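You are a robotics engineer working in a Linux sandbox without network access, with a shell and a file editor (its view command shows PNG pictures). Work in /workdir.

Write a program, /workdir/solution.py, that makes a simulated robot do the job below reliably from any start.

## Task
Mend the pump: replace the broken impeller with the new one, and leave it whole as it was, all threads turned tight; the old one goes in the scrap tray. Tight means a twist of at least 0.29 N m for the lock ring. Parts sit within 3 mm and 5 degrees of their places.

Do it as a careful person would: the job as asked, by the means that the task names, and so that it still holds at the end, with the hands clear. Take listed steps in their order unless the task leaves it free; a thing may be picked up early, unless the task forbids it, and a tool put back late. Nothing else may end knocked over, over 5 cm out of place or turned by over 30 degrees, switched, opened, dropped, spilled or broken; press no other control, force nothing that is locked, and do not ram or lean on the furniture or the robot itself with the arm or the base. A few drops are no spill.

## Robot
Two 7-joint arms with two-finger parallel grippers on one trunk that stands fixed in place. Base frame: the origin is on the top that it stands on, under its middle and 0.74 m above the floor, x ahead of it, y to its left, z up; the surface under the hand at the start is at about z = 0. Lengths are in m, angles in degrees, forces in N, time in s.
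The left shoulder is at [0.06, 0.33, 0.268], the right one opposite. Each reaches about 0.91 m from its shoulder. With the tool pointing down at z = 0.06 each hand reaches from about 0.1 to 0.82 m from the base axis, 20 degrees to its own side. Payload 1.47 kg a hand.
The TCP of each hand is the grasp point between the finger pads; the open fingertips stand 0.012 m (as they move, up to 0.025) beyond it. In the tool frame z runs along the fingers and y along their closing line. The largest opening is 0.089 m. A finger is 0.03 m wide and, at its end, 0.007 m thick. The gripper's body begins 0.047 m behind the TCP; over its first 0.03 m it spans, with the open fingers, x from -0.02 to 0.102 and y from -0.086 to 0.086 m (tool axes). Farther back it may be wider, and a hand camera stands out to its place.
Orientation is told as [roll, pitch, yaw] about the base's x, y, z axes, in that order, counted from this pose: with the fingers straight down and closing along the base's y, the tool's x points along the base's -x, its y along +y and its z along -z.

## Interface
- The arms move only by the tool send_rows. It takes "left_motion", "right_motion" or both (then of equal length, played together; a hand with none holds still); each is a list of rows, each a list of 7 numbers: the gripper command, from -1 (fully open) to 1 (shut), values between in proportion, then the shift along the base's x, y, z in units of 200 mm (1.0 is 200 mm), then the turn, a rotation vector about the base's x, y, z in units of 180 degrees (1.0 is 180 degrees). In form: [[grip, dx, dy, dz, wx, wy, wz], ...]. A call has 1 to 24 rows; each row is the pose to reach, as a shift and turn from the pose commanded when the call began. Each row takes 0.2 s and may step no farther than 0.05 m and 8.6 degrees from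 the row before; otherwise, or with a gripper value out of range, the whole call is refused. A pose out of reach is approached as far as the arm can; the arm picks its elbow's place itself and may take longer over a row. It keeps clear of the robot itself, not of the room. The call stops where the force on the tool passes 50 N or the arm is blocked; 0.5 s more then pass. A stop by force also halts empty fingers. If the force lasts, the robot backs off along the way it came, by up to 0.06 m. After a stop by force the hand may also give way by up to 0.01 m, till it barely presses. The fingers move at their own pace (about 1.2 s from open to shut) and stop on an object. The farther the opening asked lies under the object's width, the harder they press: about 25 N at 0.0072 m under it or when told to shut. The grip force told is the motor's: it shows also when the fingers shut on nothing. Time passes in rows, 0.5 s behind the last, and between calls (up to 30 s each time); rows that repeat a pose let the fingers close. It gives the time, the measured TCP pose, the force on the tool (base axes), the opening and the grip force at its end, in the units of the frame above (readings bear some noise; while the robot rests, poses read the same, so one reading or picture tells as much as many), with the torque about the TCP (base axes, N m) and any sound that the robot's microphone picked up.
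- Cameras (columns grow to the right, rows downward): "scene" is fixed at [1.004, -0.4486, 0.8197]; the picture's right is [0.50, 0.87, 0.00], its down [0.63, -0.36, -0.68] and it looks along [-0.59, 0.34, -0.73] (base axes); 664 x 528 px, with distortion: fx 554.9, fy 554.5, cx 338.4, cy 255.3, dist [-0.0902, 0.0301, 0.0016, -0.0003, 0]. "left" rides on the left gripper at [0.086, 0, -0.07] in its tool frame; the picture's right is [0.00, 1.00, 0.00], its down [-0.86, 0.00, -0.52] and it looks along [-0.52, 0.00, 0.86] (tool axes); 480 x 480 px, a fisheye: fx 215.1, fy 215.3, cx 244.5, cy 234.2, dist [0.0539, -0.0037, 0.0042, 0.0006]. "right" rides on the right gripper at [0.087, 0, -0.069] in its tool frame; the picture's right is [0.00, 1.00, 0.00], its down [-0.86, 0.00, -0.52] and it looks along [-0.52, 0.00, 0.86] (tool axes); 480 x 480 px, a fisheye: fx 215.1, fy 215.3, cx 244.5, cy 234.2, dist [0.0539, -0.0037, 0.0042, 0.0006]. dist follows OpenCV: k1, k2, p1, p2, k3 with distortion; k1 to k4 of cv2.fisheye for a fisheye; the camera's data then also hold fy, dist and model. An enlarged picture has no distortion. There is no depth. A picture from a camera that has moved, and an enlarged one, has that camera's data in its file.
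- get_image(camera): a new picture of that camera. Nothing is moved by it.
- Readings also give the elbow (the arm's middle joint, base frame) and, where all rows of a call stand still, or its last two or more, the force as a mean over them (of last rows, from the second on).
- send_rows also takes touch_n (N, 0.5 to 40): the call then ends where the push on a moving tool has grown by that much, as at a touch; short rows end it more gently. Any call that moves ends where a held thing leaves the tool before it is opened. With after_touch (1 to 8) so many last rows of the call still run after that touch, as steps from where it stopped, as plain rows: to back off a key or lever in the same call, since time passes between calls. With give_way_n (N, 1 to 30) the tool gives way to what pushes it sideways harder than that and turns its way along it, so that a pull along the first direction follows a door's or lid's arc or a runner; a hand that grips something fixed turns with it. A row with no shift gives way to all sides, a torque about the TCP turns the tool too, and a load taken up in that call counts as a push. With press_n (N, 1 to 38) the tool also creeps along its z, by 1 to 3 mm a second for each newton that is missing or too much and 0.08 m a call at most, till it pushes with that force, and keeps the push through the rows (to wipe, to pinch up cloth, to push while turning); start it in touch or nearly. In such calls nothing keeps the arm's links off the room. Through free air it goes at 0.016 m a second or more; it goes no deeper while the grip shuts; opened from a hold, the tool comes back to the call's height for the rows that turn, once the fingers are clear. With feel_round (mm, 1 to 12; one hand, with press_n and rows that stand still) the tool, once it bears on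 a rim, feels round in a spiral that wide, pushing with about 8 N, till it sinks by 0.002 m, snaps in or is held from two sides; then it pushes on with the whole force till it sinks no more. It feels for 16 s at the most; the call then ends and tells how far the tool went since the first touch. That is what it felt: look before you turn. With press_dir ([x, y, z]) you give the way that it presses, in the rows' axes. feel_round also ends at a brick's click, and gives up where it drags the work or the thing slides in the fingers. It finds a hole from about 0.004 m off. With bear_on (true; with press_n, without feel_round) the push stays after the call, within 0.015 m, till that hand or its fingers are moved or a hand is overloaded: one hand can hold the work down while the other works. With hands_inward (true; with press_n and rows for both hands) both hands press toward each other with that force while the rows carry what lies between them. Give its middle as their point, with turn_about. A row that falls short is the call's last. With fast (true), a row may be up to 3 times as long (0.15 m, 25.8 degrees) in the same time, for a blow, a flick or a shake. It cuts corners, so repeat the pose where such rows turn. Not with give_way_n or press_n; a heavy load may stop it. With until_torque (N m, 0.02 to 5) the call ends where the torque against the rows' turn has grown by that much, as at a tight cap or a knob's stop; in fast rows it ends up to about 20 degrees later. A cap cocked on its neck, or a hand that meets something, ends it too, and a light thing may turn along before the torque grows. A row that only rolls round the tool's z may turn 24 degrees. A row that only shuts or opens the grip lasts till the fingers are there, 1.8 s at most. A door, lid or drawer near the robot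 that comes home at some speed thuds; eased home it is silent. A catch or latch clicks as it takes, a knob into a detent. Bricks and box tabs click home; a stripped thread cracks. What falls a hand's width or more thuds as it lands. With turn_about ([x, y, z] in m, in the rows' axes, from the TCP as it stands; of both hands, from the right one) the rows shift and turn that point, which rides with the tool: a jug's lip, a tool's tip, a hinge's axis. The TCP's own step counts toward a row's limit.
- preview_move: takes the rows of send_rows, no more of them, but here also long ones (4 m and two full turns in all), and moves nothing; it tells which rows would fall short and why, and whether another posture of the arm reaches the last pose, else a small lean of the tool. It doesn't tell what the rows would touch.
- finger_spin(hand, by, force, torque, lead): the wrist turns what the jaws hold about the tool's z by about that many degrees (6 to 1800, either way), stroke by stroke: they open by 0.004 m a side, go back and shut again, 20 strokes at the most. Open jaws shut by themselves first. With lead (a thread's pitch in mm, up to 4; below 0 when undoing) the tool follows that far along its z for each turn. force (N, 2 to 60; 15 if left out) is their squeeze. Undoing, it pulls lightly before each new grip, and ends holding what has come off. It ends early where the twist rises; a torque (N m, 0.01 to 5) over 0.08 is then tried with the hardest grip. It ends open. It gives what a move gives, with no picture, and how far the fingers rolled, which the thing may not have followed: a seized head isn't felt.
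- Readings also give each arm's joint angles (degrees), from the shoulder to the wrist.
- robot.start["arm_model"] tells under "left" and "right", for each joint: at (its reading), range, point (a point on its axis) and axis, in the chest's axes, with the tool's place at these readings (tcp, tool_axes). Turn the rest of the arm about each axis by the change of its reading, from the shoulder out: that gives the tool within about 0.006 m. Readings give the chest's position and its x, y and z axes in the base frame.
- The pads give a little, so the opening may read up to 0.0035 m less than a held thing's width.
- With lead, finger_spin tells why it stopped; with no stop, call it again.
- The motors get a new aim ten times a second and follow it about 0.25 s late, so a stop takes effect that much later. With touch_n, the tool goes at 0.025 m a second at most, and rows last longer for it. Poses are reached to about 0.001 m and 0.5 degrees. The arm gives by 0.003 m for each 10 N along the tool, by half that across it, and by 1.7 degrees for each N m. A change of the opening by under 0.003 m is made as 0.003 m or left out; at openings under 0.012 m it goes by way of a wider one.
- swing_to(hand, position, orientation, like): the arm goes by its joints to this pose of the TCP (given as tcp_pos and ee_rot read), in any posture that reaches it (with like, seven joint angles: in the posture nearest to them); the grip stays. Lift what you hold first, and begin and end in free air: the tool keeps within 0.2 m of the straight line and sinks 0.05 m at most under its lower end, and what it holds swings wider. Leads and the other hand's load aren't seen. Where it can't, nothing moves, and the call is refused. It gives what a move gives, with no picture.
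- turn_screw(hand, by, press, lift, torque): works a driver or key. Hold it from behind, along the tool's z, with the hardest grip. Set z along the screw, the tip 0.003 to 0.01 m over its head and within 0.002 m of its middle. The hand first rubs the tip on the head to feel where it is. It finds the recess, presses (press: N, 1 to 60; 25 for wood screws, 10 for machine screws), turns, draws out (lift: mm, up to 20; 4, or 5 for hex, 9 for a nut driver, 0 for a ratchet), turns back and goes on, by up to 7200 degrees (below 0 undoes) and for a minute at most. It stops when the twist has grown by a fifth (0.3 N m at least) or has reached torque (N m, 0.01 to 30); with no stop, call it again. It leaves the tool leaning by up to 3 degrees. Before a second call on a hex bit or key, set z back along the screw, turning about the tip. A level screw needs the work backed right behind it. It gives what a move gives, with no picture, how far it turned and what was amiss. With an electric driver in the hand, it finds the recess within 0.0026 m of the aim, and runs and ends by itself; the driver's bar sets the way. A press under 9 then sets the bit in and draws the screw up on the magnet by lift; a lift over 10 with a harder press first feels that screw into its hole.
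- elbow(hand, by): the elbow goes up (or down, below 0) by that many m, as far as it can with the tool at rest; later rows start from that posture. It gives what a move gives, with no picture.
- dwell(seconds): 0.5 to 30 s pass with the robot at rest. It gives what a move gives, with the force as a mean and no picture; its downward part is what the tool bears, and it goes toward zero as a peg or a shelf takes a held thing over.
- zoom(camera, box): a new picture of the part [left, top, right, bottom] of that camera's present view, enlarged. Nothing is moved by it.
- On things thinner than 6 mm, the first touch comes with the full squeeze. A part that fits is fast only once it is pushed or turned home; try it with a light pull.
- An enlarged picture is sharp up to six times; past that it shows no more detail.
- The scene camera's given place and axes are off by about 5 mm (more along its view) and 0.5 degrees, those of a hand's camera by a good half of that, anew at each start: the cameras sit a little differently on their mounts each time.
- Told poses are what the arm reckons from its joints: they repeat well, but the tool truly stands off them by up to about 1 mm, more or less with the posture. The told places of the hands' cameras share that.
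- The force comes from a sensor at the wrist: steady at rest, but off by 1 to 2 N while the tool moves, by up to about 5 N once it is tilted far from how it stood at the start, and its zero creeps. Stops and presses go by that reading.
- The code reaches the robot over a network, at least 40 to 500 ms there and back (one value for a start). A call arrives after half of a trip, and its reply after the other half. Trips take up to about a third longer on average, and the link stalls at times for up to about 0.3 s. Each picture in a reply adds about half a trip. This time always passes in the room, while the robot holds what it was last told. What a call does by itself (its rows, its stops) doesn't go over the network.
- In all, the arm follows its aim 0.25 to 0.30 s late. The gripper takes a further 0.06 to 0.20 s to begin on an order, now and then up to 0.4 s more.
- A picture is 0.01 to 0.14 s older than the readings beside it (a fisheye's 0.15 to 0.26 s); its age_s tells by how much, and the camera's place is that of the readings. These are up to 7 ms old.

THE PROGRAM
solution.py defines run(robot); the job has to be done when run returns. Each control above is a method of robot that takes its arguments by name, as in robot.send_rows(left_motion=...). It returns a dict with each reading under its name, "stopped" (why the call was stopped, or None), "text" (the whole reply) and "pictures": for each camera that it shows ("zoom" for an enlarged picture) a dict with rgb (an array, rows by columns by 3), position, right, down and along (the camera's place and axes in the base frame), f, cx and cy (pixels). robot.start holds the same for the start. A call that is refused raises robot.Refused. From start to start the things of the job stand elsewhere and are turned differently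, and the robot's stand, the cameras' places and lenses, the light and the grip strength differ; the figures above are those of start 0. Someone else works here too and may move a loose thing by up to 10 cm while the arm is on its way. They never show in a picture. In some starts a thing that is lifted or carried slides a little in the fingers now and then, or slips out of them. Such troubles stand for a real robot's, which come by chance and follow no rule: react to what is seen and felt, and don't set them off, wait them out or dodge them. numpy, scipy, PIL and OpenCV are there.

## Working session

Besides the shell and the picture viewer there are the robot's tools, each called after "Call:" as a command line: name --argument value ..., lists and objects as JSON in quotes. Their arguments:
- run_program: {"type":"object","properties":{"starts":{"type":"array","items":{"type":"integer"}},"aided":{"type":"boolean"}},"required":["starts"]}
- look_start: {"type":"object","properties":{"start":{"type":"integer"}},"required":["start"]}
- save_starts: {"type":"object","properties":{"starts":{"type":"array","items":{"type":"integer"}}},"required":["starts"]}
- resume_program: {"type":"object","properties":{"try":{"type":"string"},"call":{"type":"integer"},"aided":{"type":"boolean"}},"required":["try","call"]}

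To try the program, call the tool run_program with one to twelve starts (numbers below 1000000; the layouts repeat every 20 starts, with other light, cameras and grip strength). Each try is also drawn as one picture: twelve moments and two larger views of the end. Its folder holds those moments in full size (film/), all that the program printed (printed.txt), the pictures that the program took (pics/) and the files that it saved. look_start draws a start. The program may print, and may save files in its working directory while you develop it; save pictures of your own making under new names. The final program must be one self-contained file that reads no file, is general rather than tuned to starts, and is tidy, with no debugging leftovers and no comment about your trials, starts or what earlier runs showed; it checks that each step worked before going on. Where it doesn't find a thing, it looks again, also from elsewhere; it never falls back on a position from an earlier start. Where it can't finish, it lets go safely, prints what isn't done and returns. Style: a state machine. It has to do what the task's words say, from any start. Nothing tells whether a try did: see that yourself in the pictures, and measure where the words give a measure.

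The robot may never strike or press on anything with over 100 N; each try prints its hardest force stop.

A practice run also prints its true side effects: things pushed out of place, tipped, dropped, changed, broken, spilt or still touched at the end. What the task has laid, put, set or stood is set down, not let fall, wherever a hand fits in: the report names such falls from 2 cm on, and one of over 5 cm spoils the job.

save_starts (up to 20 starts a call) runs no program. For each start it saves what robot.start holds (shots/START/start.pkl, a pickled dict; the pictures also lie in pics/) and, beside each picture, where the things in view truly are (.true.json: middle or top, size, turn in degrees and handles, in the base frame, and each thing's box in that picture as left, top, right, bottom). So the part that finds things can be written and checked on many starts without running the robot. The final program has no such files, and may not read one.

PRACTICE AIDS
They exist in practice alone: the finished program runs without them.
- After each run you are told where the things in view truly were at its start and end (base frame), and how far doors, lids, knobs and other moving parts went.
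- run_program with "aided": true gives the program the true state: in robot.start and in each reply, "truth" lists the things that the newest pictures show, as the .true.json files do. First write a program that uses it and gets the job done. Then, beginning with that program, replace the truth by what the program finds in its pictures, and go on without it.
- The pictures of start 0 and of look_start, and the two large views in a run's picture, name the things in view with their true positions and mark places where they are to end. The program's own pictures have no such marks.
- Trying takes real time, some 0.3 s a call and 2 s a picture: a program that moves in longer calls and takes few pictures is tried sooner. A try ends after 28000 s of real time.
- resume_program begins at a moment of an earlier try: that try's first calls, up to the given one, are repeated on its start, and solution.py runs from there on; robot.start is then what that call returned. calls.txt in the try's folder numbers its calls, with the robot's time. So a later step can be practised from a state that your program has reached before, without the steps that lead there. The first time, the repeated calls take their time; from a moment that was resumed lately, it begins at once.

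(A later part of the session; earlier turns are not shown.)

```bash
cd /workdir; python3 brief.py 027_start18 027_start0 027_start1 027_start2 027_start9 027_start6 027_start12 027_start16; cat runs/027_start18/printed.txt | tail -20; tail -30 runs/027_start18/log.txt | cut -c1-250
```

```text
== 027_start18
 survey measure_pump take_stock
   65 [6] #11 lock sc0.96 [274, 100, 88] t1/0 e2: l(0,0,0,0,0) set_down DROP
  205 [5] #16 cover sc0.88 [275, 100, 110] t0/0 e2: l(0,0,0,0,0) set_down DROP
  256 [4] #21 broken sc0.91 [273, 101, 72] t0/0 e3: l(0,-30,0,0,0) scrap DROP
  296 [4] #23 broken sc0.67 [264, 265, 32] t73/78 e17: l(1,0,22,25,0)
  313 [4] #25 broken sc0.85 [260, 272, 15] t78/78 e2: l(1,0,-22,25,-0.009) BLOCKEDgrasp:915
  338 [4] #27 broken sc0.87 [260, 272, 16] t78/78 e1: l(1,0,0,25,0) BLOCKEDgrasp:915
  362 [4] #29 broken sc0.89 [260, 272, 15] t77/78 e1: l(1,0,0,25,-0.009) BLOCKEDgrasp:915
  387 [4] #31 broken sc0.78 [260, 272, 15] t77/78 e1: l(1,180,22,25,0.009) BLOCKEDgrasp:915
  417 [4] #33 broken sc0.86 [259, 271, 14] t78/78 e2: l(1,180,0,25,0.009) BLOCKEDgrasp:915
  441 [4] #35 broken sc0.90 [259, 271, 14] t78/78 e2: l(1,0,-22,25,0) BLOCKEDgrasp:915
  471 [4] #37 broken sc0.92 [260, 272, 15] t78/78 e1: l(1,0,22,25,-0.009) BLOCKEDgrasp:915
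  496 [4] #39 broken sc0.83 [259, 271, 15] t78/78 e1: l(1,180,22,25,0) BLOCKEDgrasp:915
  526 [4] #41 broken sc0.87 [258, 270, 14] t78/78 e2: l(1,180,-22,25,0.009) BLOCKEDgrasp:915
  691 [4] #81 broken sc0.57 [314, 48, 18] t79/98 e355: l(1,0,0,-25,-0.009)
== 027_start0
 survey measure_pump take_stock
   71 [6] #10 lock sc0.98 [549, -75, 87] t0/0 e2: r(0,0,0,0,0) set_down DROP
  240 [5] #15 cover sc0.86 [549, -75, 110] t0/0 e2: r(0,0,0,0,0) set_down
  304 [4] #19 broken sc0.93 [548, -75, 72] t0/0 e3: r(0,0,0,0,0) scrap DROP
  369 [4] #23 broken sc0.53 [422, -94, 16] t80/77 e1: r(1,0,0,0,-0.009)
  402 [4] #29 broken sc0.92 [420, -95, 14] t78/77 e4: r(1,0,0,0,0) scrap
  482 [3] #35 new sc0.96 [671, -264, 34] t0/0 e3: r(0,0,0,0,0) insert
  566 [2] #41 cover sc0.91 [428, -170, 24] t0/0 e2: r(0,-30,0,0,0) insert
  645 [1] #47 lock sc0.94 [553, -323, 9] t180/180 e2: r(0,-30,-50,0,0) set_down DROP
  700 [1] #51 lock sc0.71 [499, -281, 7] t1/180 e4: r(0,0,0,0,0)
  720 [1] #53 lock sc0.70 [500, -282, 8] t0/180 e2: r(0,30,0,0,0) insert feel insert feel insert feel insert NOMEASURE set_down NOMEASURE
  924 [1] #62 lock sc0.93 [428, -170, 10] t180/180 e2: r(0,0,-50,0,0) SLIP
  971 [1] #65 lock sc0.99 [427, -173, 10] t180/180 e2: r(0,120,-50,0,0) set_down STUCKset_down:982 set_down STUCKset_down:982
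== 027_start1
 survey measure_pump take_stock
   60 [6] #10 lock sc0.97 [448, 75, 87] t1/0 e3: l(0,0,0,0,0) set_down DROP
  213 [5] #15 cover sc0.88 [449, 75, 110] t0/0 e3: l(0,0,0,0,0) set_down DROP
  258 [4] #18 broken sc0.97 [448, 76, 73] t0/0 e3: l(0,90,-22,0,0) scrap HIGH
  328 [3] #22 new sc0.95 [378, -29, 35] t0/0 e2: l(0,0,0,0,0) insert
  399 [2] #28 cover sc0.85 [486, 208, 25] t0/0 e3: l(0,0,0,0,0) insert feel
  491 [1] #35 lock sc0.61 [460, -124, 21] t36/90 e4997: l(1,0,0,0,-0.009)
  512 [1] #38 lock sc0.67 [462, -151, 16] t2/90 e5022: l(0,120,22,0,0) BLOCKEDgrasp:918
  526 [1] #39 lock sc0.70 [453, -168, 29] t55/90 e5039: l(1,180,22,0,-0.009)
  542 [1] #41 lock sc0.75 [457, -182, 33] t56/90 e5054: l(1,180,22,0,-0.009) BLOCKEDgrasp:915
  566 [1] #43 lock sc0.70 [451, -211, 38] t57/90 e5082: l(1,180,22,0,-0.009) BLOCKEDgrasp:915
  588 [1] #45 lock sc0.67 [451, -216, 38] t54/90 e5088: l(1,180,22,0,-0.009)
  614 [1] #48 lock sc0.74 [452, -241, 33] t51/90 e5111: l(1,180,22,0,-0.009) BLOCKEDgrasp:915
  638 [1] #50 lock sc0.68 [453, -257, 37] t53/90 e5127: l(1,180,22,0,-0.009) BLOCKEDgrasp:915
  661 [1] #52 lock sc0.67 [455, -268, 39] t54/90 e5139: l(1,180,22,25,-0.009) BLOCKEDgrasp:915
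  684 [1] #54 lock sc0.68 [455, -271, 38] t54/90 e5142: l(1,180,22,25,-0.009) BLOCKEDgrasp:915
  706 [1] #56 lock sc0.67 [455, -277, 38] t54/90 e5148: l(1,180,22,25,-0.009) BLOCKEDgrasp:915
  730 [1] #58 lock sc0.68 [455, -295, 38] t54/90 e5166: l(1,180,22,25,-0.009)
  750 [1] #61 lock sc0.71 [457, -320, 37] t54/90 e5189: HIGH l(1,180,22,0,-0.009) HIGH BLOCKEDgrasp:915
  778 [1] #63 lock sc0.68 [458, -323, 38] t54/90 e5193: l(1,180,22,0,-0.009) BLOCKEDgrasp:915
  801 [1] #65 lock sc0.66 [459, -325, 38] t54/90 e5195: l(1,180,22,0,-0.009) BLOCKEDgrasp:915
  820 [1] #67 lock sc0.67 [462, -339, 38] t54/90 e5209: l(1,180,22,0,-0.009) BLOCKEDgrasp:915
  839 [1] #69 lock sc0.67 [463, -344, 38] t54/90 e5215: l(1,180,22,0,-0.009) BLOCKEDgrasp:915
  864 [1] #71 lock sc0.67 [464, -349, 38] t54/90 e5220: l(1,180,22,-25,-0.009) BLOCKEDgrasp:915
  888 [1] #73 lock sc0.66 [466, -349, 38] t54/90 e5220: l(1,0,-50,25,0.009)
  918 [1] #76 lock sc0.85 [460, -380, 25] t55/90 e5247: l(1,0,-50,0,0.009) BLOCKEDgrasp:918
  956 [1] #77 lock sc0.54 [479, -355, 45] t89/90 e5228: r(1,0,0,0,-0.009) LEANT HIT BLOCKEDgrasp:917
 1010 [1] #82 lock sc0.89 [460, -380, 24] t56/90 e5248: l(1,0,-50,0,0.009) BLOCKEDgrasp:918
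 1054 [1] #86 lock sc0.92 [461, -382, 23] t51/90 e5249: l(1,0,-50,25,0.009) BLOCKEDgrasp:918
 1097 [1] #90 lock sc0.93 [463, -383, 22] t51/90 e5250: l(1,0,-50,0,0.009) BLOCKEDgrasp:918
== 027_start2
 survey measure_pump take_stock
   64 [6] #10 lock sc0.98 [273, 50, 87] t0/0 e3: l(0,0,0,0,0) set_down DROP
  226 [5] #15 cover sc0.88 [273, 48, 110] t0/0 e2: l(0,0,0,0,0) set_down
  284 [4] #19 broken sc0.96 [273, 50, 72] t0/0 e3: l(0,0,0,0,0) scrap DROP
  336 [4] #23 broken sc0.94 [280, 131, 14] t77/0 e101: l(1,0,0,0,0) BLOCKEDgrasp:918
  355 [4] #24 broken sc0.93 [280, 130, 14] t77/0 e100: l(1,0,0,0,-0.009)
  598 [4] #80 broken sc0.52 [215, 279, 17] t72/0 e244: l(1,180,-22,0,-0.009)
  712 [4] #106 broken sc0.57 [296, 66, 53] t1/0 e34: l(0,0,0,0,0)
  747 [4] #112 broken sc0.86 [405, 76, 14] t77/0 e146: l(1,180,-22,0,0) scrap
  821 [3] #118 new sc0.96 [151, -68, 34] t0/0 e2: l(0,0,0,0,0) insert
  897 [2] #124 cover sc0.89 [379, -61, 25] t0/0 e174: l(0,0,0,0,0) insert DROP
  978 [2] #134 cover sc0.83 [-51, -92, 37] t116/0 e361: l(1,0,0,25,0.009)
 1026 [2] #140 cover sc0.85 [-52, -93, 37] t116/0 e362: l(1,0,0,25,0.009)
 1073 [2] #145 cover sc0.84 [-49, -92, 37] t117/0 e360: l(1,0,0,25,0.009)
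 1106 [2] #148 cover sc0.82 [-49, -92, 37] t116/0 e360: l(1,0,0,25,0.009)
 1138 [2] #151 cover sc0.95 [476, -157, 20] t106/0 e302: l(1,0,22,0,0) set_down
 1197 [2] #156 cover sc0.91 [380, -60, 18] t106/0 e177: l(1,0,-50,0,0) set_down
 1257 [2] #161 cover sc0.95 [393, 165, 23] t0/0 e187: l(0,0,0,0,0)
 1285 [2] #165 cover sc0.89 [468, 220, 24] t0/0 e272: l(0,-60,0,0,0) insert
 1361 [1] #171 lock sc0.92 [454, 53, 9] t179/175 e4: l(0,-30,-50,0,0) set_down DROP
 1427 [1] #177 lock sc0.97 [399, 162, 7] t1/0 e4: l(0,0,0,0,0) insert feel tighten check finish
== 027_start9
 survey measure_pump take_stock
   57 [6] #10 lock sc0.98 [548, -74, 87] t1/0 e2: r(0,0,0,0,0) set_down
  193 [5] #14 cover sc0.89 [548, -73, 110] t0/0 e3: r(0,0,0,0,0) set_down
  246 [4] #18 broken sc0.94 [548, -74, 73] t0/0 e3: r(0,30,0,0,0) scrap DROP
  302 [4] #22 broken sc0.64 [374, -111, 18] t76/77 e2: r(1,0,0,-25,0) BLOCKEDgrasp:915
  328 [4] #27 broken sc0.89 [373, -110, 15] t77/77 e2: r(1,180,0,-25,0) BLOCKEDgrasp:915
  358 [4] #29 broken sc0.89 [374, -109, 15] t78/77 e2: r(1,180,22,-25,0) BLOCKEDgrasp:915
  382 [4] #31 broken sc0.90 [374, -108, 16] t78/77 e2: r(1,0,-22,-25,0) BLOCKEDgrasp:915
  411 [4] #33 broken sc0.88 [373, -110, 16] t77/77 e2: r(1,180,22,0,0) BLOCKEDgrasp:915
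  440 [4] #35 broken sc0.92 [374, -109, 16] t78/77 e2: r(1,0,-50,0,0) scrap
  510 [3] #41 new sc0.97 [438, -39, 36] t0/0 e2: r(0,0,0,0,0) insert DROP
  566 [3] #48 new sc0.63 [697, 116, 35] t75/77 e317: r(1,0,22,-25,-0.009)
  606 [3] #53 new sc0.61 [698, 115, 37] t72/77 e318: r(1,0,22,-25,-0.009)
  646 [3] #60 new sc0.62 [693, 113, 40] t72/77 e313: r(1,0,0,-25,-0.009)
  681 [3] #66 new sc0.60 [693, 112, 42] t74/77 e312: r(1,0,22,-25,0)
  720 [3] #73 new sc0.58 [695, 121, 15] t72/77 e318: r(1,0,0,0,0)
  766 [3] #84 new sc0.58 [423, -48, 17] t57/77 e5: r(1,0,0,0,0)
  800 [3] #91 new sc0.59 [423, -47, 12] t59/77 e6: r(1,0,-22,0,0)
  825 [3] #98 new sc0.71 [423, -49, 16] t62/77 e4: r(1,180,0,0,0) set_down
  888 [3] #103 new sc0.82 [348, -265, 16] t78/78 e2: r(1,0,-50,0,0) set_down
  951 [3] #108 new sc0.81 [480, 52, 36] t0/0 e2: r(0,0,0,0,0) insert
 1020 [2] #114 cover sc0.87 [430, -180, 26] t0/0 e4: r(0,-30,0,0,0) insert feel
 1092 [1] #120 lock sc0.91 [548, -209, 7] t2/0 e4: r(0,30,0,0,0) insert tighten check refit
 1262 [3] #133 lock sc0.97 [549, -74, 90] t1/0 e1: r(0,-30,0,0,0) set_down
 1401 [2] #137 cover sc0.87 [549, -74, 112] t0/0 e4: r(0,-30,0,0,0) insert feel insert insert feel
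 1524 [1] #144 lock sc0.91 [496, -199, 6] t2/0 e4: r(0,0,0,0,0) insert feel tighten check refit
 1728 [3] #157 lock sc0.96 [549, -75, 90] t1/0 e2: r(0,30,0,0,0) set_down
 1867 [2] #161 cover sc0.88 [549, -74, 112] t0/0 e5: r(0,30,0,0,0) insert feel insert set_down
 1962 [2] #167 cover sc0.87 [480, 50, 26] t0/0 e3: r(0,0,0,0,0) insert insert feel set_down
 2065 [2] #174 cover sc0.86 [480, 50, 26] t0/0 e3: r(0,30,0,0,0) insert insert feel
 2157 [1] #181 lock sc0.90 [498, -200, 6] t2/0 e4: r(0,-60,0,0,0)
 2185 [1] #185 lock sc0.94 [454, -227, 8] t0/0 e3: r(0,0,0,0,0) insert tighten check refit STUCKrefit:1083
== 027_start6
 survey measure_pump take_stock
   65 [6] #10 lock sc0.99 [549, -75, 88] t1/0 e2: r(0,0,0,0,0) set_down DROP
  217 [5] #15 cover sc0.88 [550, -74, 110] t0/0 e2: r(0,0,0,0,0) set_down DROP
  262 [4] #18 broken sc0.97 [549, -75, 73] t0/0 e2: r(0,30,0,0,0) scrap
  323 [3] #22 new sc0.95 [660, -285, 34] t0/0 e2: r(0,0,0,0,0) insert
  392 [2] #28 cover sc0.90 [471, -171, 25] t0/0 e150: r(0,-30,0,0,0) insert
  469 [1] #34 lock sc0.93 [624, -208, 10] t180/78 e68: r(0,0,-50,0,0) set_down
  534 [1] #39 lock sc0.91 [528, -248, 29] t90/90 e1: r(1,0,-50,0,0) set_down
  602 [1] #44 lock sc0.92 [596, -191, 9] t1/0 e2: r(0,-30,0,0,0) insert feel tighten check finish
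== 027_start12
 survey measure_pump take_stock
   65 [6] #10 lock sc0.99 [548, -74, 87] t1/0 e3: r(0,0,0,0,0) set_down
  222 [5] #14 cover sc0.85 [548, -73, 110] t0/0 e3: r(0,0,0,0,0) set_down DROP
  279 [4] #19 broken sc0.93 [548, -74, 73] t0/0 e3: r(0,-30,0,0,0) scrap
  343 [3] #23 new sc0.95 [659, 3, 34] t0/0 e2: r(0,0,-22,0,0) set_down
  405 [3] #28 new sc0.95 [430, -239, 34] t0/0 e2: r(0,0,0,0,0) insert
  473 [2] #34 cover sc0.88 [315, -204, 25] t0/0 e2: r(0,0,0,0,0) insert DROP
  531 [2] #40 cover sc0.92 [289, -272, 24] t0/0 e4: r(0,0,0,0,0) insert feel
  607 [1] #46 lock sc0.93 [547, -211, 6] t1/0 e5: r(0,0,0,0,0) insert DROP
  655 [1] #50 lock sc0.95 [547, -167, 8] t0/0 e3: r(0,-90,22,0,0) set_down
  719 [1] #55 lock sc0.97 [498, -199, 8] t0/0 e3: r(0,0,0,0,0) insert feel tighten check finish
== 027_start16
 survey measure_pump take_stock
   56 [6] #10 lock sc0.98 [451, 73, 87] t0/0 e2: l(0,0,0,0,0) set_down DROP
  192 [6] #13 lock sc0.98 [452, 63, 117] t41/41 e3: l(1,0,-50,0,0) set_down
  261 [5] #19 cover sc0.88 [452, 73, 110] t0/0 e3: l(0,0,0,0,0) set_down DROP
  305 [4] #22 broken sc0.98 [450, 74, 72] t0/0 e3: l(0,0,-22,0,0) scrap
  361 [3] #26 new sc0.96 [428, 239, 34] t0/0 e3: l(0,30,0,0,0) insert DROP
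  414 [3] #33 new sc0.83 [469, 251, 17] t76/77 e3: l(1,0,0,0,0) SLIP
  453 [3] #36 new sc0.95 [470, 254, 15] t77/78 e2: l(1,180,0,0,0) set_down
  505 [3] #41 new sc0.84 [301, 66, 13] t78/78 e4: l(1,0,-50,0,0) set_down
  562 [3] #46 new sc0.81 [281, 21, 33] t0/0 e2: l(0,0,0,0,0) insert
  625 [2] #52 cover sc0.88 [542, 191, 25] t0/0 e3: l(0,0,0,0,0) insert
  690 [1] #58 lock sc0.93 [381, -49, 7] t0/0 e3: l(0,0,0,0,0) insert tighten check finish
    fit#78 broken impeller left n1 sc 0.23 mid [-62.8 312.6  34.2] tilt 0.7 ERR [-315.8   36.6 -273.8] ttilt 98 (0.1s)
    fit#78 broken impeller left n146 sc 0.42 mid [-29.3 313.4  31.5] tilt 35.4 ERR [-282.3   37.4 -276.5] ttilt 98 (1.1s)
    fit#79 broken impeller left n1 sc 0.00 none truth [0.277, 0.248, 0.309] 98 (0.1s)
    fit#79 broken impeller left n146 sc 0.00 none truth [0.277, 0.248, 0.309] 98 (0.8s)
    fit#80 broken impeller left n1 sc 0.00 none truth [0.277, 0.248, 0.309] 98 (0.0s)
    fit#80 broken impeller left n294 sc 0.54 mid [311.4  60.5  33.8] tilt 77.1 ERR [  34.4 -187.5 -275.2] ttilt 98 (2.2s)
    fit#81 broken impeller left n1 sc 0.46 mid [306.9  60.   34.2] tilt 0.2 ERR [  29.9 -188.  -274.8] ttilt 98 (0.1s)
    fit#81 broken impeller left n294 sc 0.57 mid [314.3  48.   18.5] tilt 79.3 ERR [  37.3 -200.  -290.5] ttilt 98 (3.1s)
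    fit#82 broken impeller left n1 sc 0.19 mid [329.3 -34.5  34.6] tilt 1.2 ERR [  52.3 -282.5 -274.4] ttilt 98 (0.1s)
    fit#82 broken impeller left n146 sc 0.35 mid [343.8 -19.1  45.2] tilt 57.6 ERR [  66.8 -267.1 -263.8] ttilt 98 (1.1s)
    fit#83 broken impeller left n1 sc 0.15 mid [ 293.1 -159.7   34.4] tilt 1.1 ERR [  16.1 -407.7 -274.6] ttilt 98 (0.1s)
    fit#83 broken impeller left n146 sc 0.31 mid [ 308.3 -121.    50.5] tilt 36.4 ERR [  31.3 -369.  -258.5] ttilt 98 (1.1s)
 691.0 GRASP [4] left tcp [274.3 269.8 330.2] tw 110 gap 0.0319
    easiest 17 (np.float64(6.8), np.float64(9.89)) first 27.99 max 34.3
    choose_grip left (1, 0, 0, -25, -0.009)
    fit#84 broken impeller left n1 sc 0.25 mid [278.1  67.2  17. ] tilt 79.5 ERR [  7.1  26.2 -41. ] ttilt 98 (0.2s)
 706.5 BACK_OFF [4] left tcp [290.8  26.8  77.9] tw 38 gap 0.0319
 709.6 LOCATE [4] left tcp [290.4  26.7 190.4] tw 38 gap 0.0319
    fit#85 broken impeller left n1 sc 0.00 none truth [0.271, 0.041, 0.171] 98 (0.2s)
    fit#85 broken impeller left n146 sc 0.00 none truth [0.271, 0.041, 0.171] 98 (1.3s)
    fit#86 broken impeller left n1 sc 0.00 none truth [0.304, 0.028, 0.308] 97 (0.1s)
    fit#86 broken impeller left n294 sc 0.00 none truth [0.304, 0.028, 0.308] 97 (2.3s)
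    fit#87 broken impeller left n1 sc 0.25 mid [ 215.4 -126.5   34.7] tilt 1.7 ERR [ -88.6 -154.5 -273.3] ttilt 97 (0.1s)
    fit#87 broken impeller left n146 sc 0.36 mid [ 224.7 -136.6   33.1] tilt 38.7 ERR [ -79.3 -164.6 -274.9] ttilt 97 (1.2s)
    fit#88 broken impeller left n1 sc 0.23 mid [ 222.8 -158.    35. ] tilt 2.9 ERR [ -81.2 -186.  -273. ] ttilt 97 (0.1s)
    fit#88 broken impeller left n146 sc 0.27 mid [ 154.2 -191.2   26.5] tilt 56.8 ERR [-149.8 -219.2 -281.5] ttilt 97 (1.1s)
    fit#89 broken impeller left n1 sc 0.26 mid [ 186.5 -236.8   35.5] tilt 1.1 ERR [-117.5 -264.8 -272.5] ttilt 97 (0.1s)
    fit#89 broken impeller left n146 sc 0.27 mid [ 211.  -249.    26.8] tilt 52.4 ERR [ -93.  -277.  -281.2] ttilt 97 (1.2s)
    fit#90 broken impeller left n1 sc 0.24 mid [ 199.8 -300.4   34.6] tilt 0.6 ERR [-104.2 -328.4 -273.4] ttilt 97 (0.1s)
    fit#90 broken impeller left n146 sc 0.31 mid [ 189.  -304.5   17.1] tilt 77.1 ERR [-115.  -332.5 -290.9] ttilt 97 (1.2s)
```

```bash
cd /workdir && sed -n 905,920p runs/027_start18/solution.py; tail -5 runs/027_start18/calls.txt | cut -c1-200; ls -la runs/027_start18 runs/027_start9 | head -30; free -m; awk '/^ 31[23]\.[0-9] GRASP/,/^ 38[67]\.[0-9] GRASP/' runs/027_start18/log.txt | cut -c1-260 | head -50
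```

```text
        for last in (False, True):
            hover, goal = self.grip_frames(part, pose, grip)
            if last:
                if not hover.is_like(arm.aim, 0.02, 20.0):
                    return self.back_off
                if self.move(hover, 0.005, touch_n=6):
                    raise Blocked
                arm.settle()
                if self.move(goal, 0.004, touch_n=5):
                    if norm(arm.tool.pos - goal.pos) > 0.006:
                        raise Blocked
                    self.move(arm.aim.moved(UP * 0.0015))
            elif self.travel(hover):
                raise Blocked
            if not self.is_seated(part, pose):
                seen = self.sight(part, arm.camera, part.middle(pose), pose, thorough=False).pose
530 724.2 s zoom
531 726.4 s send_rows
532 726.5 s zoom
533 728.8 s send_rows
534 728.9 s zoom
runs/027_start18:
total 1376
drwxr-xr-x  4 agent agent    4096 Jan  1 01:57 .
drwxr-xr-x 84 agent agent    4096 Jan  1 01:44 ..
-rw-r--r--  1 agent agent   11215 Jan  1  1970 calls.txt
drwxr-xr-x  2 agent agent    4096 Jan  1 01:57 film
-rw-r--r--  1 agent agent 1254190 Jan  1  1970 film.png
-rw-r--r--  1 agent agent   26247 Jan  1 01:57 log.txt
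drwxr-xr-x  2 agent agent   12288 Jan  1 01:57 pics
-rw-r--r--  1 agent agent       0 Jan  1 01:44 printed.txt
-rw-r--r--  1 agent agent   78417 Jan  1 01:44 solution.py

runs/027_start9:
total 17180
drwxr-xr-x  4 agent agent     4096 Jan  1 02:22 .
drwxr-xr-x 84 agent agent     4096 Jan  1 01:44 ..
-rw-r--r--  1 agent agent    38260 Jan  1  1970 calls.txt
-rw-r--r--  1 agent agent 15979382 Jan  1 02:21 data.pkl
drwxr-xr-x  2 agent agent     4096 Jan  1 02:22 film
-rw-r--r--  1 agent agent  1191863 Jan  1  1970 film.png
-rw-r--r--  1 agent agent    86458 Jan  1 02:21 log.txt
drwxr-xr-x  2 agent agent    20480 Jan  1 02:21 pics
-rw-r--r--  1 agent agent      185 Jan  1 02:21 printed.txt
-rw-r--r--  1 agent agent    78417 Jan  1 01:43 solution.py
-rw-r--r--  1 agent agent   163616 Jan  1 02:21 top.npy
               total        used        free      shared  buff/cache   available
Mem:            3984         293        3752          13         125        3691
Swap:              0           0           0
 313.1 GRASP [4] left tcp [296.  255.9 189.8] tw -128 gap 0.0308
    easiest 32 (np.float64(8.3), np.float64(5.78)) first 23.83 max 51.1
    choose_grip left (1, 0, -22, 25, -0.009)
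    fit#26 broken impeller left n1 sc 0.86 mid [259.6 271.3  15.7] tilt 77.7 ERR [-0.4  0.3 -0.3] ttilt 78 (0.1s)
      ! 333.6 [0.2886, 0.2765, 0.0484] [-0.4, 2.1, -1.7] [-0.23, 0.1, 0.14] ["stopped in row 10 (left hand): the force on the tool changed by as much as was asked; the commanded pose now lies on the row's line, as far along as t"]
   EXC Blocked  ['grasp:915']
 333.6 BACK_OFF [4] left tcp [288.6 276.5  48.4] tw -121 gap 0.0308
 336.6 LOCATE [4] left tcp [288.1 276.5 190.5] tw -121 gap 0.0308
    fit#27 broken impeller left n1 sc 0.87 mid [260.  271.7  15.5] tilt 77.7 ERR [-0.   0.7 -0.5] ttilt 78 (0.2s)
 337.6 GRASP [4] left tcp [288.1 276.5 190.2] tw -121 gap 0.0308
    easiest 12 (np.float64(5.0), np.float64(8.86)) first 23.65 max 50.5
    choose_grip left (1, 0, 0, 25, 0)
    fit#28 broken impeller left n1 sc 0.84 mid [259.8 271.5  15.5] tilt 77.5 ERR [-0.2  0.5 -0.5] ttilt 78 (0.2s)
      ! 358.6 [0.289, 0.2795, 0.0456] [0.3, 1.9, 0.3] [-0.18, 0.22, 0.14] ["stopped in row 11 (left hand): the force on the tool changed by as much as was asked; the commanded pose now lies on the row's line, as far along as t"]
   EXC Blocked  ['grasp:915']
 358.6 BACK_OFF [4] left tcp [289.  279.5  45.6] tw -127 gap 0.0312
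 361.6 LOCATE [4] left tcp [289.6 279.5 189.6] tw -127 gap 0.0308
    fit#29 broken impeller left n1 sc 0.89 mid [259.9 271.6  15.4] tilt 77.0 ERR [-0.1  0.6 -0.6] ttilt 78 (0.3s)
 362.5 GRASP [4] left tcp [289.6 279.4 189.5] tw -127 gap 0.0308
      preview: left hand would fall short: row 5, 6, 7 (row 5: joint 2, 7 at its end (1 is at the shoulder); short by 0.002 m and 45.0 degrees; another pos
    easiest 14 (np.float64(6.8), np.float64(7.06)) first 23.47 max 50.4
    choose_grip left (1, 0, 0, 25, -0.009)
    fit#30 broken impeller left n1 sc 0.89 mid [259.9 271.5  15.5] tilt 77.3 ERR [-0.1  0.5 -0.5] ttilt 78 (0.1s)
      ! 383.0 [0.2826, 0.2728, 0.0453] [0.5, 2.3, -0.4] [-0.18, 0.15, 0.11] ["stopped in row 11 (left hand): the force on the tool changed by as much as was asked; the commanded pose now lies on the row's line, as far along as t"]
   EXC Blocked  ['grasp:915']
 383.0 BACK_OFF [4] left tcp [282.6 272.8  45.3] tw -125 gap 0.0312
 386.0 LOCATE [4] left tcp [282.  272.9 190.1] tw -125 gap 0.0308
    fit#31 broken impeller left n1 sc 0.78 mid [260.2 271.5  15.3] tilt 77.2 ERR [ 0.2  0.5 -0.7] ttilt 78 (0.1s)
 386.9 GRASP [4] left tcp [282.1 273.  190. ] tw -125 gap 0.0308
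```

```bash
cd /workdir && grep -n "calibrated" runs/027_start9/log.txt; awk '/^109[12]\.[0-9] GRASP/,/^126[12]\.[0-9] GRASP/' runs/027_start9/log.txt | grep -v "Tz\|foot" | cut -c1-220 | head -90
```

```text
12:    calibrated 0.94 mid [548.7 -74.1  88.9] tilt 0.1 ERR [-1.3  0.9 -0.1] ttilt 0 [ 0.9  2.3  0.  -3.5 -1.3  0.4]
1092.4 GRASP [1] right tcp [ 548.6 -209.7  330. ] tw 0 gap 0.0432
    easiest 1 (np.float64(0.1), np.float64(0.04)) first 0.16 max 27.4
    choose_grip right (0, 30, 0, 0, 0)
    fit#121 lock ring right n1 sc 0.98 mid [ 549.7 -209.5   11. ] tilt 0.1 ERR [-1.3  0.5  1. ] ttilt 0 (0.2s)
    fit#122 lock ring right n1 sc 0.97 mid [ 549.8 -209.5   11.4] tilt 0.1 ERR [-1.2  0.5  1.4] ttilt 0 (0.2s)
1120.7 LIFT [1] right tcp [ 549.4 -209.7   25.5] tw 30 gap 0.058
1126.3 INSPECT [1] right tcp [ 549.3 -209.8  190.4] tw 30 gap 0.058 held [ 0.4  0.2 24.1] ang 0.1
    fit#123 lock ring right n1 sc 0.96 mid [ 549.3 -208.4  176.3] tilt 0.2 ERR [-0.7  0.6  1.3] ttilt 0 (0.2s)
    measure_grip True [ 0.8 -1.  23.8] -0.2
1127.2 INSERT [1] right tcp [ 549.4 -209.8  190.1] tw 30 gap 0.058 held [ 0.8 -1.  23.8] ang -0.2
    fit#124 lock ring right n1 sc 0.96 mid [548.9 -74.4 153.3] tilt 0.0 ERR [-1.1  0.6  1.3] ttilt 0 (0.2s)
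    measure_grip True [ 0.4 -1.2 24. ] -0.2
      ! 1144.5 [0.5491, -0.0753, 0.1106] [-0.8, 0.3, 0.4] [-0.03, -0.09, 0.0] ["stopped in row 9 (right hand): the force on the tool changed by as much as was asked; the commanded pose now lies on the row's line, as far 
1144.5 LET_GO [1] right tcp [549.1 -75.3 110.6] tw 0 gap 0.058 held [ 0.4 -1.2 24. ] ang -0.2
1149.0 LOCATE [1] right tcp [549.3 -75.4 190.4] tw 0 gap 0.076
    fit#125 lock ring right n1 sc 0.96 mid [549.2 -74.   96.3] tilt 1.3 ERR [-0.8  1.   1.3] ttilt 0 (0.2s)
1149.9 SCREW_ON [0] right tcp [549.3 -75.4 190.1] tw 0 gap 0.076
    fit#126 lock ring right n1 sc 0.89 mid [549.1 -73.9  96.7] tilt 0.8 ERR [-0.9  1.1  1.7] ttilt 0 (0.2s)
    ring_height 7.74
1167.7 SCREW_ON [0] right tcp [549.5 -76.6 109.4] tw -130 gap 0.0575
    fit#127 lock ring right n1 sc 0.89 mid [549.1 -74.   95.2] tilt 0.7 ERR [-0.9  1.   1.2] ttilt 0 (0.2s)
    ring_height 6.21
1185.0 SCREW_ON [0] right tcp [549.8 -76.3 109.6] tw -130 gap 0.058
    fit#128 lock ring right n1 sc 0.88 mid [549.  -74.1  94.2] tilt 0.8 ERR [-1.   0.9  2.2] ttilt 0 (0.2s)
    ring_height 5.19
1199.6 SCREW_ON [0] right tcp [549.5 -75.9 107.9] tw -130 gap 0.0565
    fit#129 lock ring right n1 sc 0.87 mid [549.  -74.3  92.5] tilt 0.8 ERR [-1.   0.7  1.5] ttilt 0 (0.2s)
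    ring_height 3.47
1216.5 SCREW_ON [0] right tcp [549.7 -76.2 106.9] tw -130 gap 0.0575
    fit#130 lock ring right n1 sc 0.87 mid [548.9 -74.1  91. ] tilt 0.8 ERR [-1.1  0.9  2. ] ttilt 0 (0.2s)
    ring_height 2.04
      ! 1234.0 [0.5493, -0.0738, 0.1066] [1.0, 1.5, 0.4] [-0.13, 0.03, -0.24] ['stopped in row 16 (right hand): the torque grew by the amount asked; the commanded pose is now the measured one']
1234.0 TIGHTEN [0] right tcp [549.3 -73.8 106.6] tw 94 gap 0.058
    tighten torque 0.61 ring yaw 92.0
1252.1 CHECK [0] right tcp [549.4 -72.7 106.2] tw 78 gap 0.056
    fit#131 closed pump right n1 sc 0.89 mid [549.6 -74.5  90.7] tilt 0.5 ERR [-0.4  0.5  1.7] ttilt 0 (0.2s)
    fit#132 lock ring right n1 sc 0.91 mid [549.5 -74.1  90.9] tilt 0.9 ERR [-0.5  0.9  1.9] ttilt 0 (0.2s)
    ring_height 1.87
1258.6 REFIT [0] right tcp [549.1 -73.5 150. ] tw 77 gap 0.0755
1258.6 BACK_OFF [3] right tcp [549.1 -73.5 150. ] tw 77 gap 0.0755
1261.3 LOCATE [3] right tcp [549.6 -73.7 190. ] tw 77 gap 0.0755
    fit#133 lock ring right n1 sc 0.97 mid [549.4 -74.4  89.9] tilt 1.0 ERR [-0.6  0.6  0.9] ttilt 0 (0.1s)
1262.1 GRASP [3] right tcp [549.6 -73.6 189.9] tw 77 gap 0.0755
```

```bash
cd /workdir && grep -n "fit#" runs/027_start9/log.txt | awk '{ if ($0 ~ /sc 0\.[89]/) print }' | sed -E 's/.*fit(#[0-9]+) ([a-z]+).*sc ([0-9.]+) mid (\[[^]]*\]).*ERR (\[[^]]*\]).*/\1 \2 \3 \4 \5/' | head -60; for r in runs/02[1-7]_*; do echo -n "$(basename $r) cal: $(grep calibrated $r/log.txt | tail -1 | sed -E 's/.*ERR (\[[^]]*\]) ttilt 0/\1/') check: "; grep -A3 " CHECK" $r/log.txt | grep ring_height | awk '{printf "%s ", $2}'; echo; done
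```

```text
#0 closed 0.97 [549.3 -75.3  88.9] [-0.7 -0.3 -0.1]
#1 closed 0.97 [548.7 -77.6  86.8] [-1.3 -2.6 -2.2]
#2 closed 0.96 [545.9 -73.   86.8] [-4.1  2.  -2.2]
#3 closed 0.97 [549.  -77.2  87.5] [-1.  -2.2 -1.5]
#4 closed 0.96 [551.1 -72.3  87.1] [ 1.1  2.7 -1.9]
#5 closed 0.95 [545.9 -73.   86.9] [-4.1  2.  -2.1]
#6 closed 0.91 [546.  -73.1  87.1] [-4.   1.9 -1.9]
#7 closed 0.90 [550.7 -72.4  87.2] [ 0.7  2.6 -1.8]
#8 closed 0.94 [549.2 -76.8  87.4] [-0.8 -1.8 -1.6]
#9 new 0.90 [437.5 -39.4  35. ] [-1.5  0.6  0. ]
#10 lock 0.98 [548.3 -74.5  87.4] [-1.7  0.5 -1.6]
#11 lock 0.93 [547.3 -73.1 176.9] [-0.7  0.9 -0.1]
#12 lock 0.97 [ 548.7 -209.2   40.3] [-1.3  0.8 -0.7]
#13 lock 0.95 [ 548.7 -209.3    8.3] [-2.3  0.7 -1.7]
#14 cover 0.89 [548.4 -73.3 110.2] [-0.6  1.7  2.2]
#15 cover 0.95 [548.8 -72.5 165.4] [-1.2  0.5  0.4]
#16 cover 0.94 [ 429.6 -181.1   53.4] [-1.4  0.9  1.4]
#17 cover 0.83 [ 430.3 -180.4   25.2] [-0.7  1.6  2.2]
#18 broken 0.94 [547.7 -74.5  72.6] [-2.3  0.5 -2.4]
#19 broken 0.89 [547.3 -73.8 145.8] [-1.7  0.2 -0.2]
#26 broken 0.92 [ 373.2 -109.8   16.6] [-1.8  0.2  0.6]
#27 broken 0.89 [ 373.1 -109.9   15.4] [-1.9  0.1 -0.6]
#28 broken 0.94 [ 374.4 -108.2   16.8] [-0.6  1.8  0.8]
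#29 broken 0.89 [ 374.4 -108.8   15.2] [-0.6  1.2 -0.8]
#30 broken 0.92 [ 374.1 -108.8   16.4] [-0.9  1.2  0.4]
#31 broken 0.90 [ 374.4 -108.4   15.5] [-0.6  1.6 -0.5]
#32 broken 0.87 [ 373.  -109.9   16.2] [-2.   0.1  0.2]
#33 broken 0.88 [ 373.1 -110.1   15.5] [-1.9 -0.1 -0.5]
#34 broken 0.97 [ 373.9 -109.4   16.7] [-1.1  0.6  0.7]
#35 broken 0.92 [ 374.3 -108.6   15.5] [-0.7  1.4 -0.5]
#36 broken 0.82 [ 373.3 -109.8   15.1] [-1.7  0.2 -0.9]
#37 broken 0.87 [ 375.7 -109.9   15.6] [-0.3  0.1 -0.4]
#38 broken 0.96 [ 372.5 -108.4  174.4] [-1.5  0.6 -0.6]
#39 broken 0.85 [278.9 -79.5  81. ] [-1.1  1.5  1. ]
#40 broken 0.88 [278.5 -79.2  38.7] [-1.5  1.8 -0.3]
#41 new 0.97 [437.8 -38.6  35.5] [-1.2  1.4  0.5]
#44 new 0.90 [437.3 -38.7 148.4] [-1.7  0.3  0.4]
#101 new 0.98 [426.2 -47.1 161.5] [-0.8  0.9 -0.5]
#102 new 0.91 [ 348.7 -268.1   46.4] [-1.3  0.9  0.4]
#103 new 0.82 [ 347.5 -265.4   15.7] [-1.5  0.6 -0.3]
#104 new 0.89 [ 349.7 -265.    16.4] [0.7 1.  0.4]
#105 new 0.87 [ 349.5 -265.1   16.8] [0.5 0.9 0.8]
#106 new 0.95 [ 348.7 -265.1  172.6] [-0.3  0.9 -0.4]
#107 new 0.93 [479.   51.2  64.9] [-2.   1.2  0.9]
#108 new 0.81 [479.8  51.8  36.3] [-0.2  1.8  1.3]
#110 new 0.80 [479.4  51.3  35.8] [-0.6  1.3  0.8]
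#111 new 0.96 [478.6  50.8 148.1] [-1.4  0.8  1.1]
#112 new 0.93 [548.7 -74.5 137.6] [-1.3  0.5  1.6]
#113 new 0.90 [548.5 -74.7  76.1] [-1.5  0.3  1.1]
#114 cover 0.87 [ 430.1 -180.4   26. ] [-0.9  1.6  3. ]
#115 cover 0.91 [ 430.8 -180.8   25.3] [-0.2  1.2  2.3]
#116 cover 0.90 [ 430.8 -180.9   25.1] [-0.2  1.1  2.1]
#117 cover 0.94 [ 430.6 -180.4  166.7] [-0.4  0.6  1.7]
#118 cover 0.92 [548.5 -73.4 144.2] [-0.5  1.6  2.2]
#119 cover 0.85 [550.  -73.6 110.5] [-0.   1.4  2.5]
#120 lock 0.91 [ 548.4 -209.3    6.6] [-2.6  0.7 -3.4]
#121 lock 0.98 [ 549.7 -209.5   11. ] [-1.3  0.5  1. ]
#122 lock 0.97 [ 549.8 -209.5   11.4] [-1.2  0.5  1.4]
#123 lock 0.96 [ 549.3 -208.4  176.3] [-0.7  0.6  1.3]
#124 lock 0.96 [548.9 -74.4 153.3] [-1.1  0.6  1.3]
021_start0 cal: [-0.5  0.1 -0.1] [ 0.2  4.2 -1.  -3.9  3.7  2.4] check: 
021_start1 cal: [-1.2 -0.3  0. ] [-1.   0.1 -0.1 -3.5 -3.2  2. ] check: 
021_start15 cal: [0.9 0.4 0. ] [-2.1  0.2 -0.3 -0.6  1.   0.7] check: 
021_start16 cal: [ 1.2 -1.9 -0.1] [-1.2 -0.2  2.6 -1.4  1.6  1.6] check: 
021_start17 cal: [0.2 0.7 0. ] [ 1.6  0.1  4.2 -3.2  2.3 -1.1] check: 
021_start7 cal: [-0.4 -1.3  0.1] [ 4.7 -3.2 -0.2 -1.5 -2.6  4.3] check: 
022_start10 cal: [-0.8 -0.9 -0. ] [-3.  -0.4 -2.3 -3.4  0.2  1.1] check: 
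022_start16 cal: [ 1.  -1.9 -0.1] [-0.8  0.2  2.4 -0.2  0.1  3.6] check: 
022_start2 cal: [-1.  -0.9  0. ] [ 0.   1.4 -4.7 -3.8  0.5 -0.9] check: 
022_start4 cal: [0.4 0.8 0. ] [ 0.7 -1.8 -0.7 -5.2 -2.1  2.6] check: 
022_start5 cal: [ 0.7  1.  -0.1] [ 1.1  2.4 -8.6 -1.5 -0.  -2.8] check: 
022_start6 cal: [-0.9  0.2  0.1] [ 0.5 -0.2  5.  -1.1  1.3 -3.2] check: 
022_start8 cal: [0.4 1.  0. ] [-3.4 -2.4  0.3 -3.2  0.5  1.4] check: 
022_start9 cal: [-1.3  0.8  0. ] [ 0.9  1.8 -0.4 -5.6 -1.6  2. ] check: 
023_start16 cal:  check: 
024_start11 cal: [-0.4 -0.5  0. ] [ 0.  -2.1  0.7 -5.4 -0.  -0.5] check: 
024_start12 cal: [-1.3  1.2 -0.1] [ 1.4 -0.4 -2.4 -2.4 -8.   9.6] check: 
024_start13 cal: [-1.   0.2  0. ] [-0.4  4.5 -4.7  1.6 -3.5 -1.8] check: 
024_start14 cal: [-1.1 -1.  -0. ] [ 0.4 -2.9  1.7  3.6  3.8 -5.6] check: 
024_start18 cal: [-0.8 -0.3  0. ] [-0.5  0.3 -1.1 -3.2 -1.6  2. ] check: 
024_start19 cal: [ 0.8 -0.4  0. ] [ 0.6  0.1  0.2 -2.1  0.9 -0.9] check: 
024_start3 cal: [ 0.7 -0.2  0.1] [-0.5  0.1 -0.7 -6.  -0.1 -1.1] check: 
024_start5 cal: [ 0.6  1.  -0. ] [ 2.3  2.6 -8.2 -0.7 -3.7 -0.1] check: 
025_start0 cal:  check: 
025_start18 cal:  check: 
026_start0 cal: [-0.4  0.1  0. ] [ 0.4  4.5 -0.9 -2.7  3.2  3.3] check: 
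026_start1 cal: [-1.3 -0.2  0. ] [-1.6 -0.1  0.1 -4.1 -1.4 -0.6] check: 
026_start14 cal: [-1.1 -1.  -0. ] [ 1.3 -3.6  1.7  1.1  1.  -0.3] check: 
026_start18 cal: [-0.8 -0.3  0.1] [-0.4  1.  -1.3 -0.8 -2.3  2.3] check: 
026_start3 cal: [ 0.7 -0.2 -0. ] [-0.   0.2 -0.5 -5.4 -1.4  2.4] check: 
026_start5 cal: [ 0.7  1.  -0.1] [ 1.5  3.3 -8.2  1.4 -1.1  0.8] check: 
027_start0 cal: [-0.6  0.1 -0.1] [-0.4  4.1 -0.6 -4.3  6.  -1.3] check: 
027_start1 cal: [-1.4 -0.3 -0. ] [-0.7 -0.3  0.3 -5.4 -4.3  3. ] check: 
027_start12 cal: [-1.2  1.2 -0. ] [ 0.  -0.7 -2.4 -3.6 -2.5  3.1] check: 
027_start16 cal: [ 1.1 -1.9 -0.1] [-0.3  0.   2.9 -0.7 -1.4  4.1] check: 
027_start18 cal: [-0.7 -0.2  0.1] [-0.8  0.5 -1.3 -2.4 -0.6 -1. ] check: 
027_start2 cal: [-1.1 -0.9  0. ] [ 0.1  1.9 -4.3 -2.3  0.3 -2.6] check: 
027_start6 cal: [-0.9  0.2  0. ] [ 0.6 -0.1  5.4 -1.   1.3 -2. ] check: 
027_start9 cal: [-1.3  0.9 -0.1] [ 0.9  2.3  0.  -3.5 -1.3  0.4] check: grep: runs/023_start16/log.txt: No such file or directory
grep: runs/023_start16/log.txt: No such file or directory
grep: runs/025_start0/log.txt: No such file or directory
grep: runs/025_start0/log.txt: No such file or directory
grep: runs/025_start18/log.txt: No such file or directory
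grep: runs/025_start18/log.txt: No such file or directory
```

```bash
cd /workdir && for r in runs/02[1-7]_*; do [ -f $r/log.txt ] && { echo -n "$(basename $r) "; grep -A4 " CHECK" $r/log.txt | grep ring_height | awk '{printf "%s ", $2}'; echo -n " | stroke: "; grep -A2 "SCREW_ON" $r/log.txt | grep ring_height | awk '{printf "%s ", $2}'; echo -n "| "; grep "tighten torque" $r/log.txt | awk '{printf "%s ", $3}'; echo; }; done
```

```text
021_start0 -0.47  | stroke: 5.71 4.3 2.95 1.22 -0.21 | 0.51 
021_start1 -0.1  | stroke: 6.12 4.67 3.2 1.68 0.3 | 0.47 
021_start15 -0.04  | stroke: 6.2 4.68 3.26 1.59 0.23 | 0.47 
021_start16  | stroke: | 
021_start17 -0.63  | stroke: 5.93 4.56 3.35 1.69 0.27 | 0.49 
021_start7 0.05  | stroke: 6.11 4.42 3.14 1.67 0.33 | 0.53 
022_start10 0.05  | stroke: 6.22 4.69 3.14 1.8 0.25 | 0.64 
022_start16 -0.51  | stroke: 5.69 4.2 2.77 1.38 -0.02 | 0.50 
022_start2 0.16  | stroke: 6.24 4.85 3.16 1.73 0.42 | 0.54 
022_start4 -0.24  | stroke: 6.12 4.78 3.03 2.06 0.37 | 0.47 
022_start5 -0.16  | stroke: 5.97 4.42 2.89 1.75 0.32 | 0.57 
022_start6 -0.07  | stroke: 6.18 4.59 3.36 1.8 0.3 | 0.55 
022_start8 -0.11  | stroke: 6.13 4.72 3.1 1.91 0.18 | 0.49 
022_start9 -0.03  | stroke: 5.98 4.47 3.25 1.83 0.36 | 0.53 
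024_start11 -0.43  | stroke: 5.91 4.41 2.86 1.24 0.05 | 0.57 
024_start12 0.07  | stroke: 6.08 4.66 3.19 1.68 0.46 | 0.49 
024_start13 -0.04  | stroke: 5.93 4.46 3.26 1.6 0.53 | 0.52 
024_start14 -0.05  | stroke: 6.0 4.54 3.07 1.48 0.39 | 0.56 
024_start18 -0.56  | stroke: 6.01 4.11 2.59 1.31 -0.18 | 0.63 
024_start19 -0.26  | stroke: 5.94 4.64 3.28 1.77 0.24 | 0.49 
024_start3 -0.23  | stroke: 6.3 4.52 3.06 1.7 0.28 | 0.62 
024_start5 -0.32  | stroke: 5.72 4.17 2.81 1.38 0.0 | 0.53 
026_start0 -0.75  | stroke: 5.56 4.19 2.54 1.26 -0.34 | 0.61 
026_start1 -0.22  | stroke: 5.99 4.78 3.13 1.81 0.35 | 0.50 
026_start14 0.03  | stroke: 6.02 4.51 3.17 1.56 0.42 | 0.49 
026_start18  | stroke: | 
026_start3 -0.3  | stroke: 6.02 4.52 3.05 1.48 0.1 | 0.54 
026_start5 -0.31  | stroke: 5.61 4.52 3.16 1.77 0.07 | 0.53 
027_start0  | stroke: | 
027_start1  | stroke: | 
027_start12 -0.65  | stroke: 5.45 4.08 2.62 1.17 -0.38 | 0.48 
027_start16 -0.66  | stroke: 5.43 3.89 2.62 0.94 -0.27 | 0.56 
027_start18  | stroke: | 
027_start2 -0.21  | stroke: 5.74 4.38 3.02 1.81 0.36 | 0.50 
027_start6 -0.09  | stroke: 6.04 4.61 3.13 1.8 0.28 | 0.54 
027_start9 1.87 1.74 1.68  | stroke: 7.74 6.21 5.19 3.47 2.04 7.63 6.11 5.08 3.43 2.0 7.46 6.38 4.72 3.33 2.14 | 0.61 0.47 0.49 
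```

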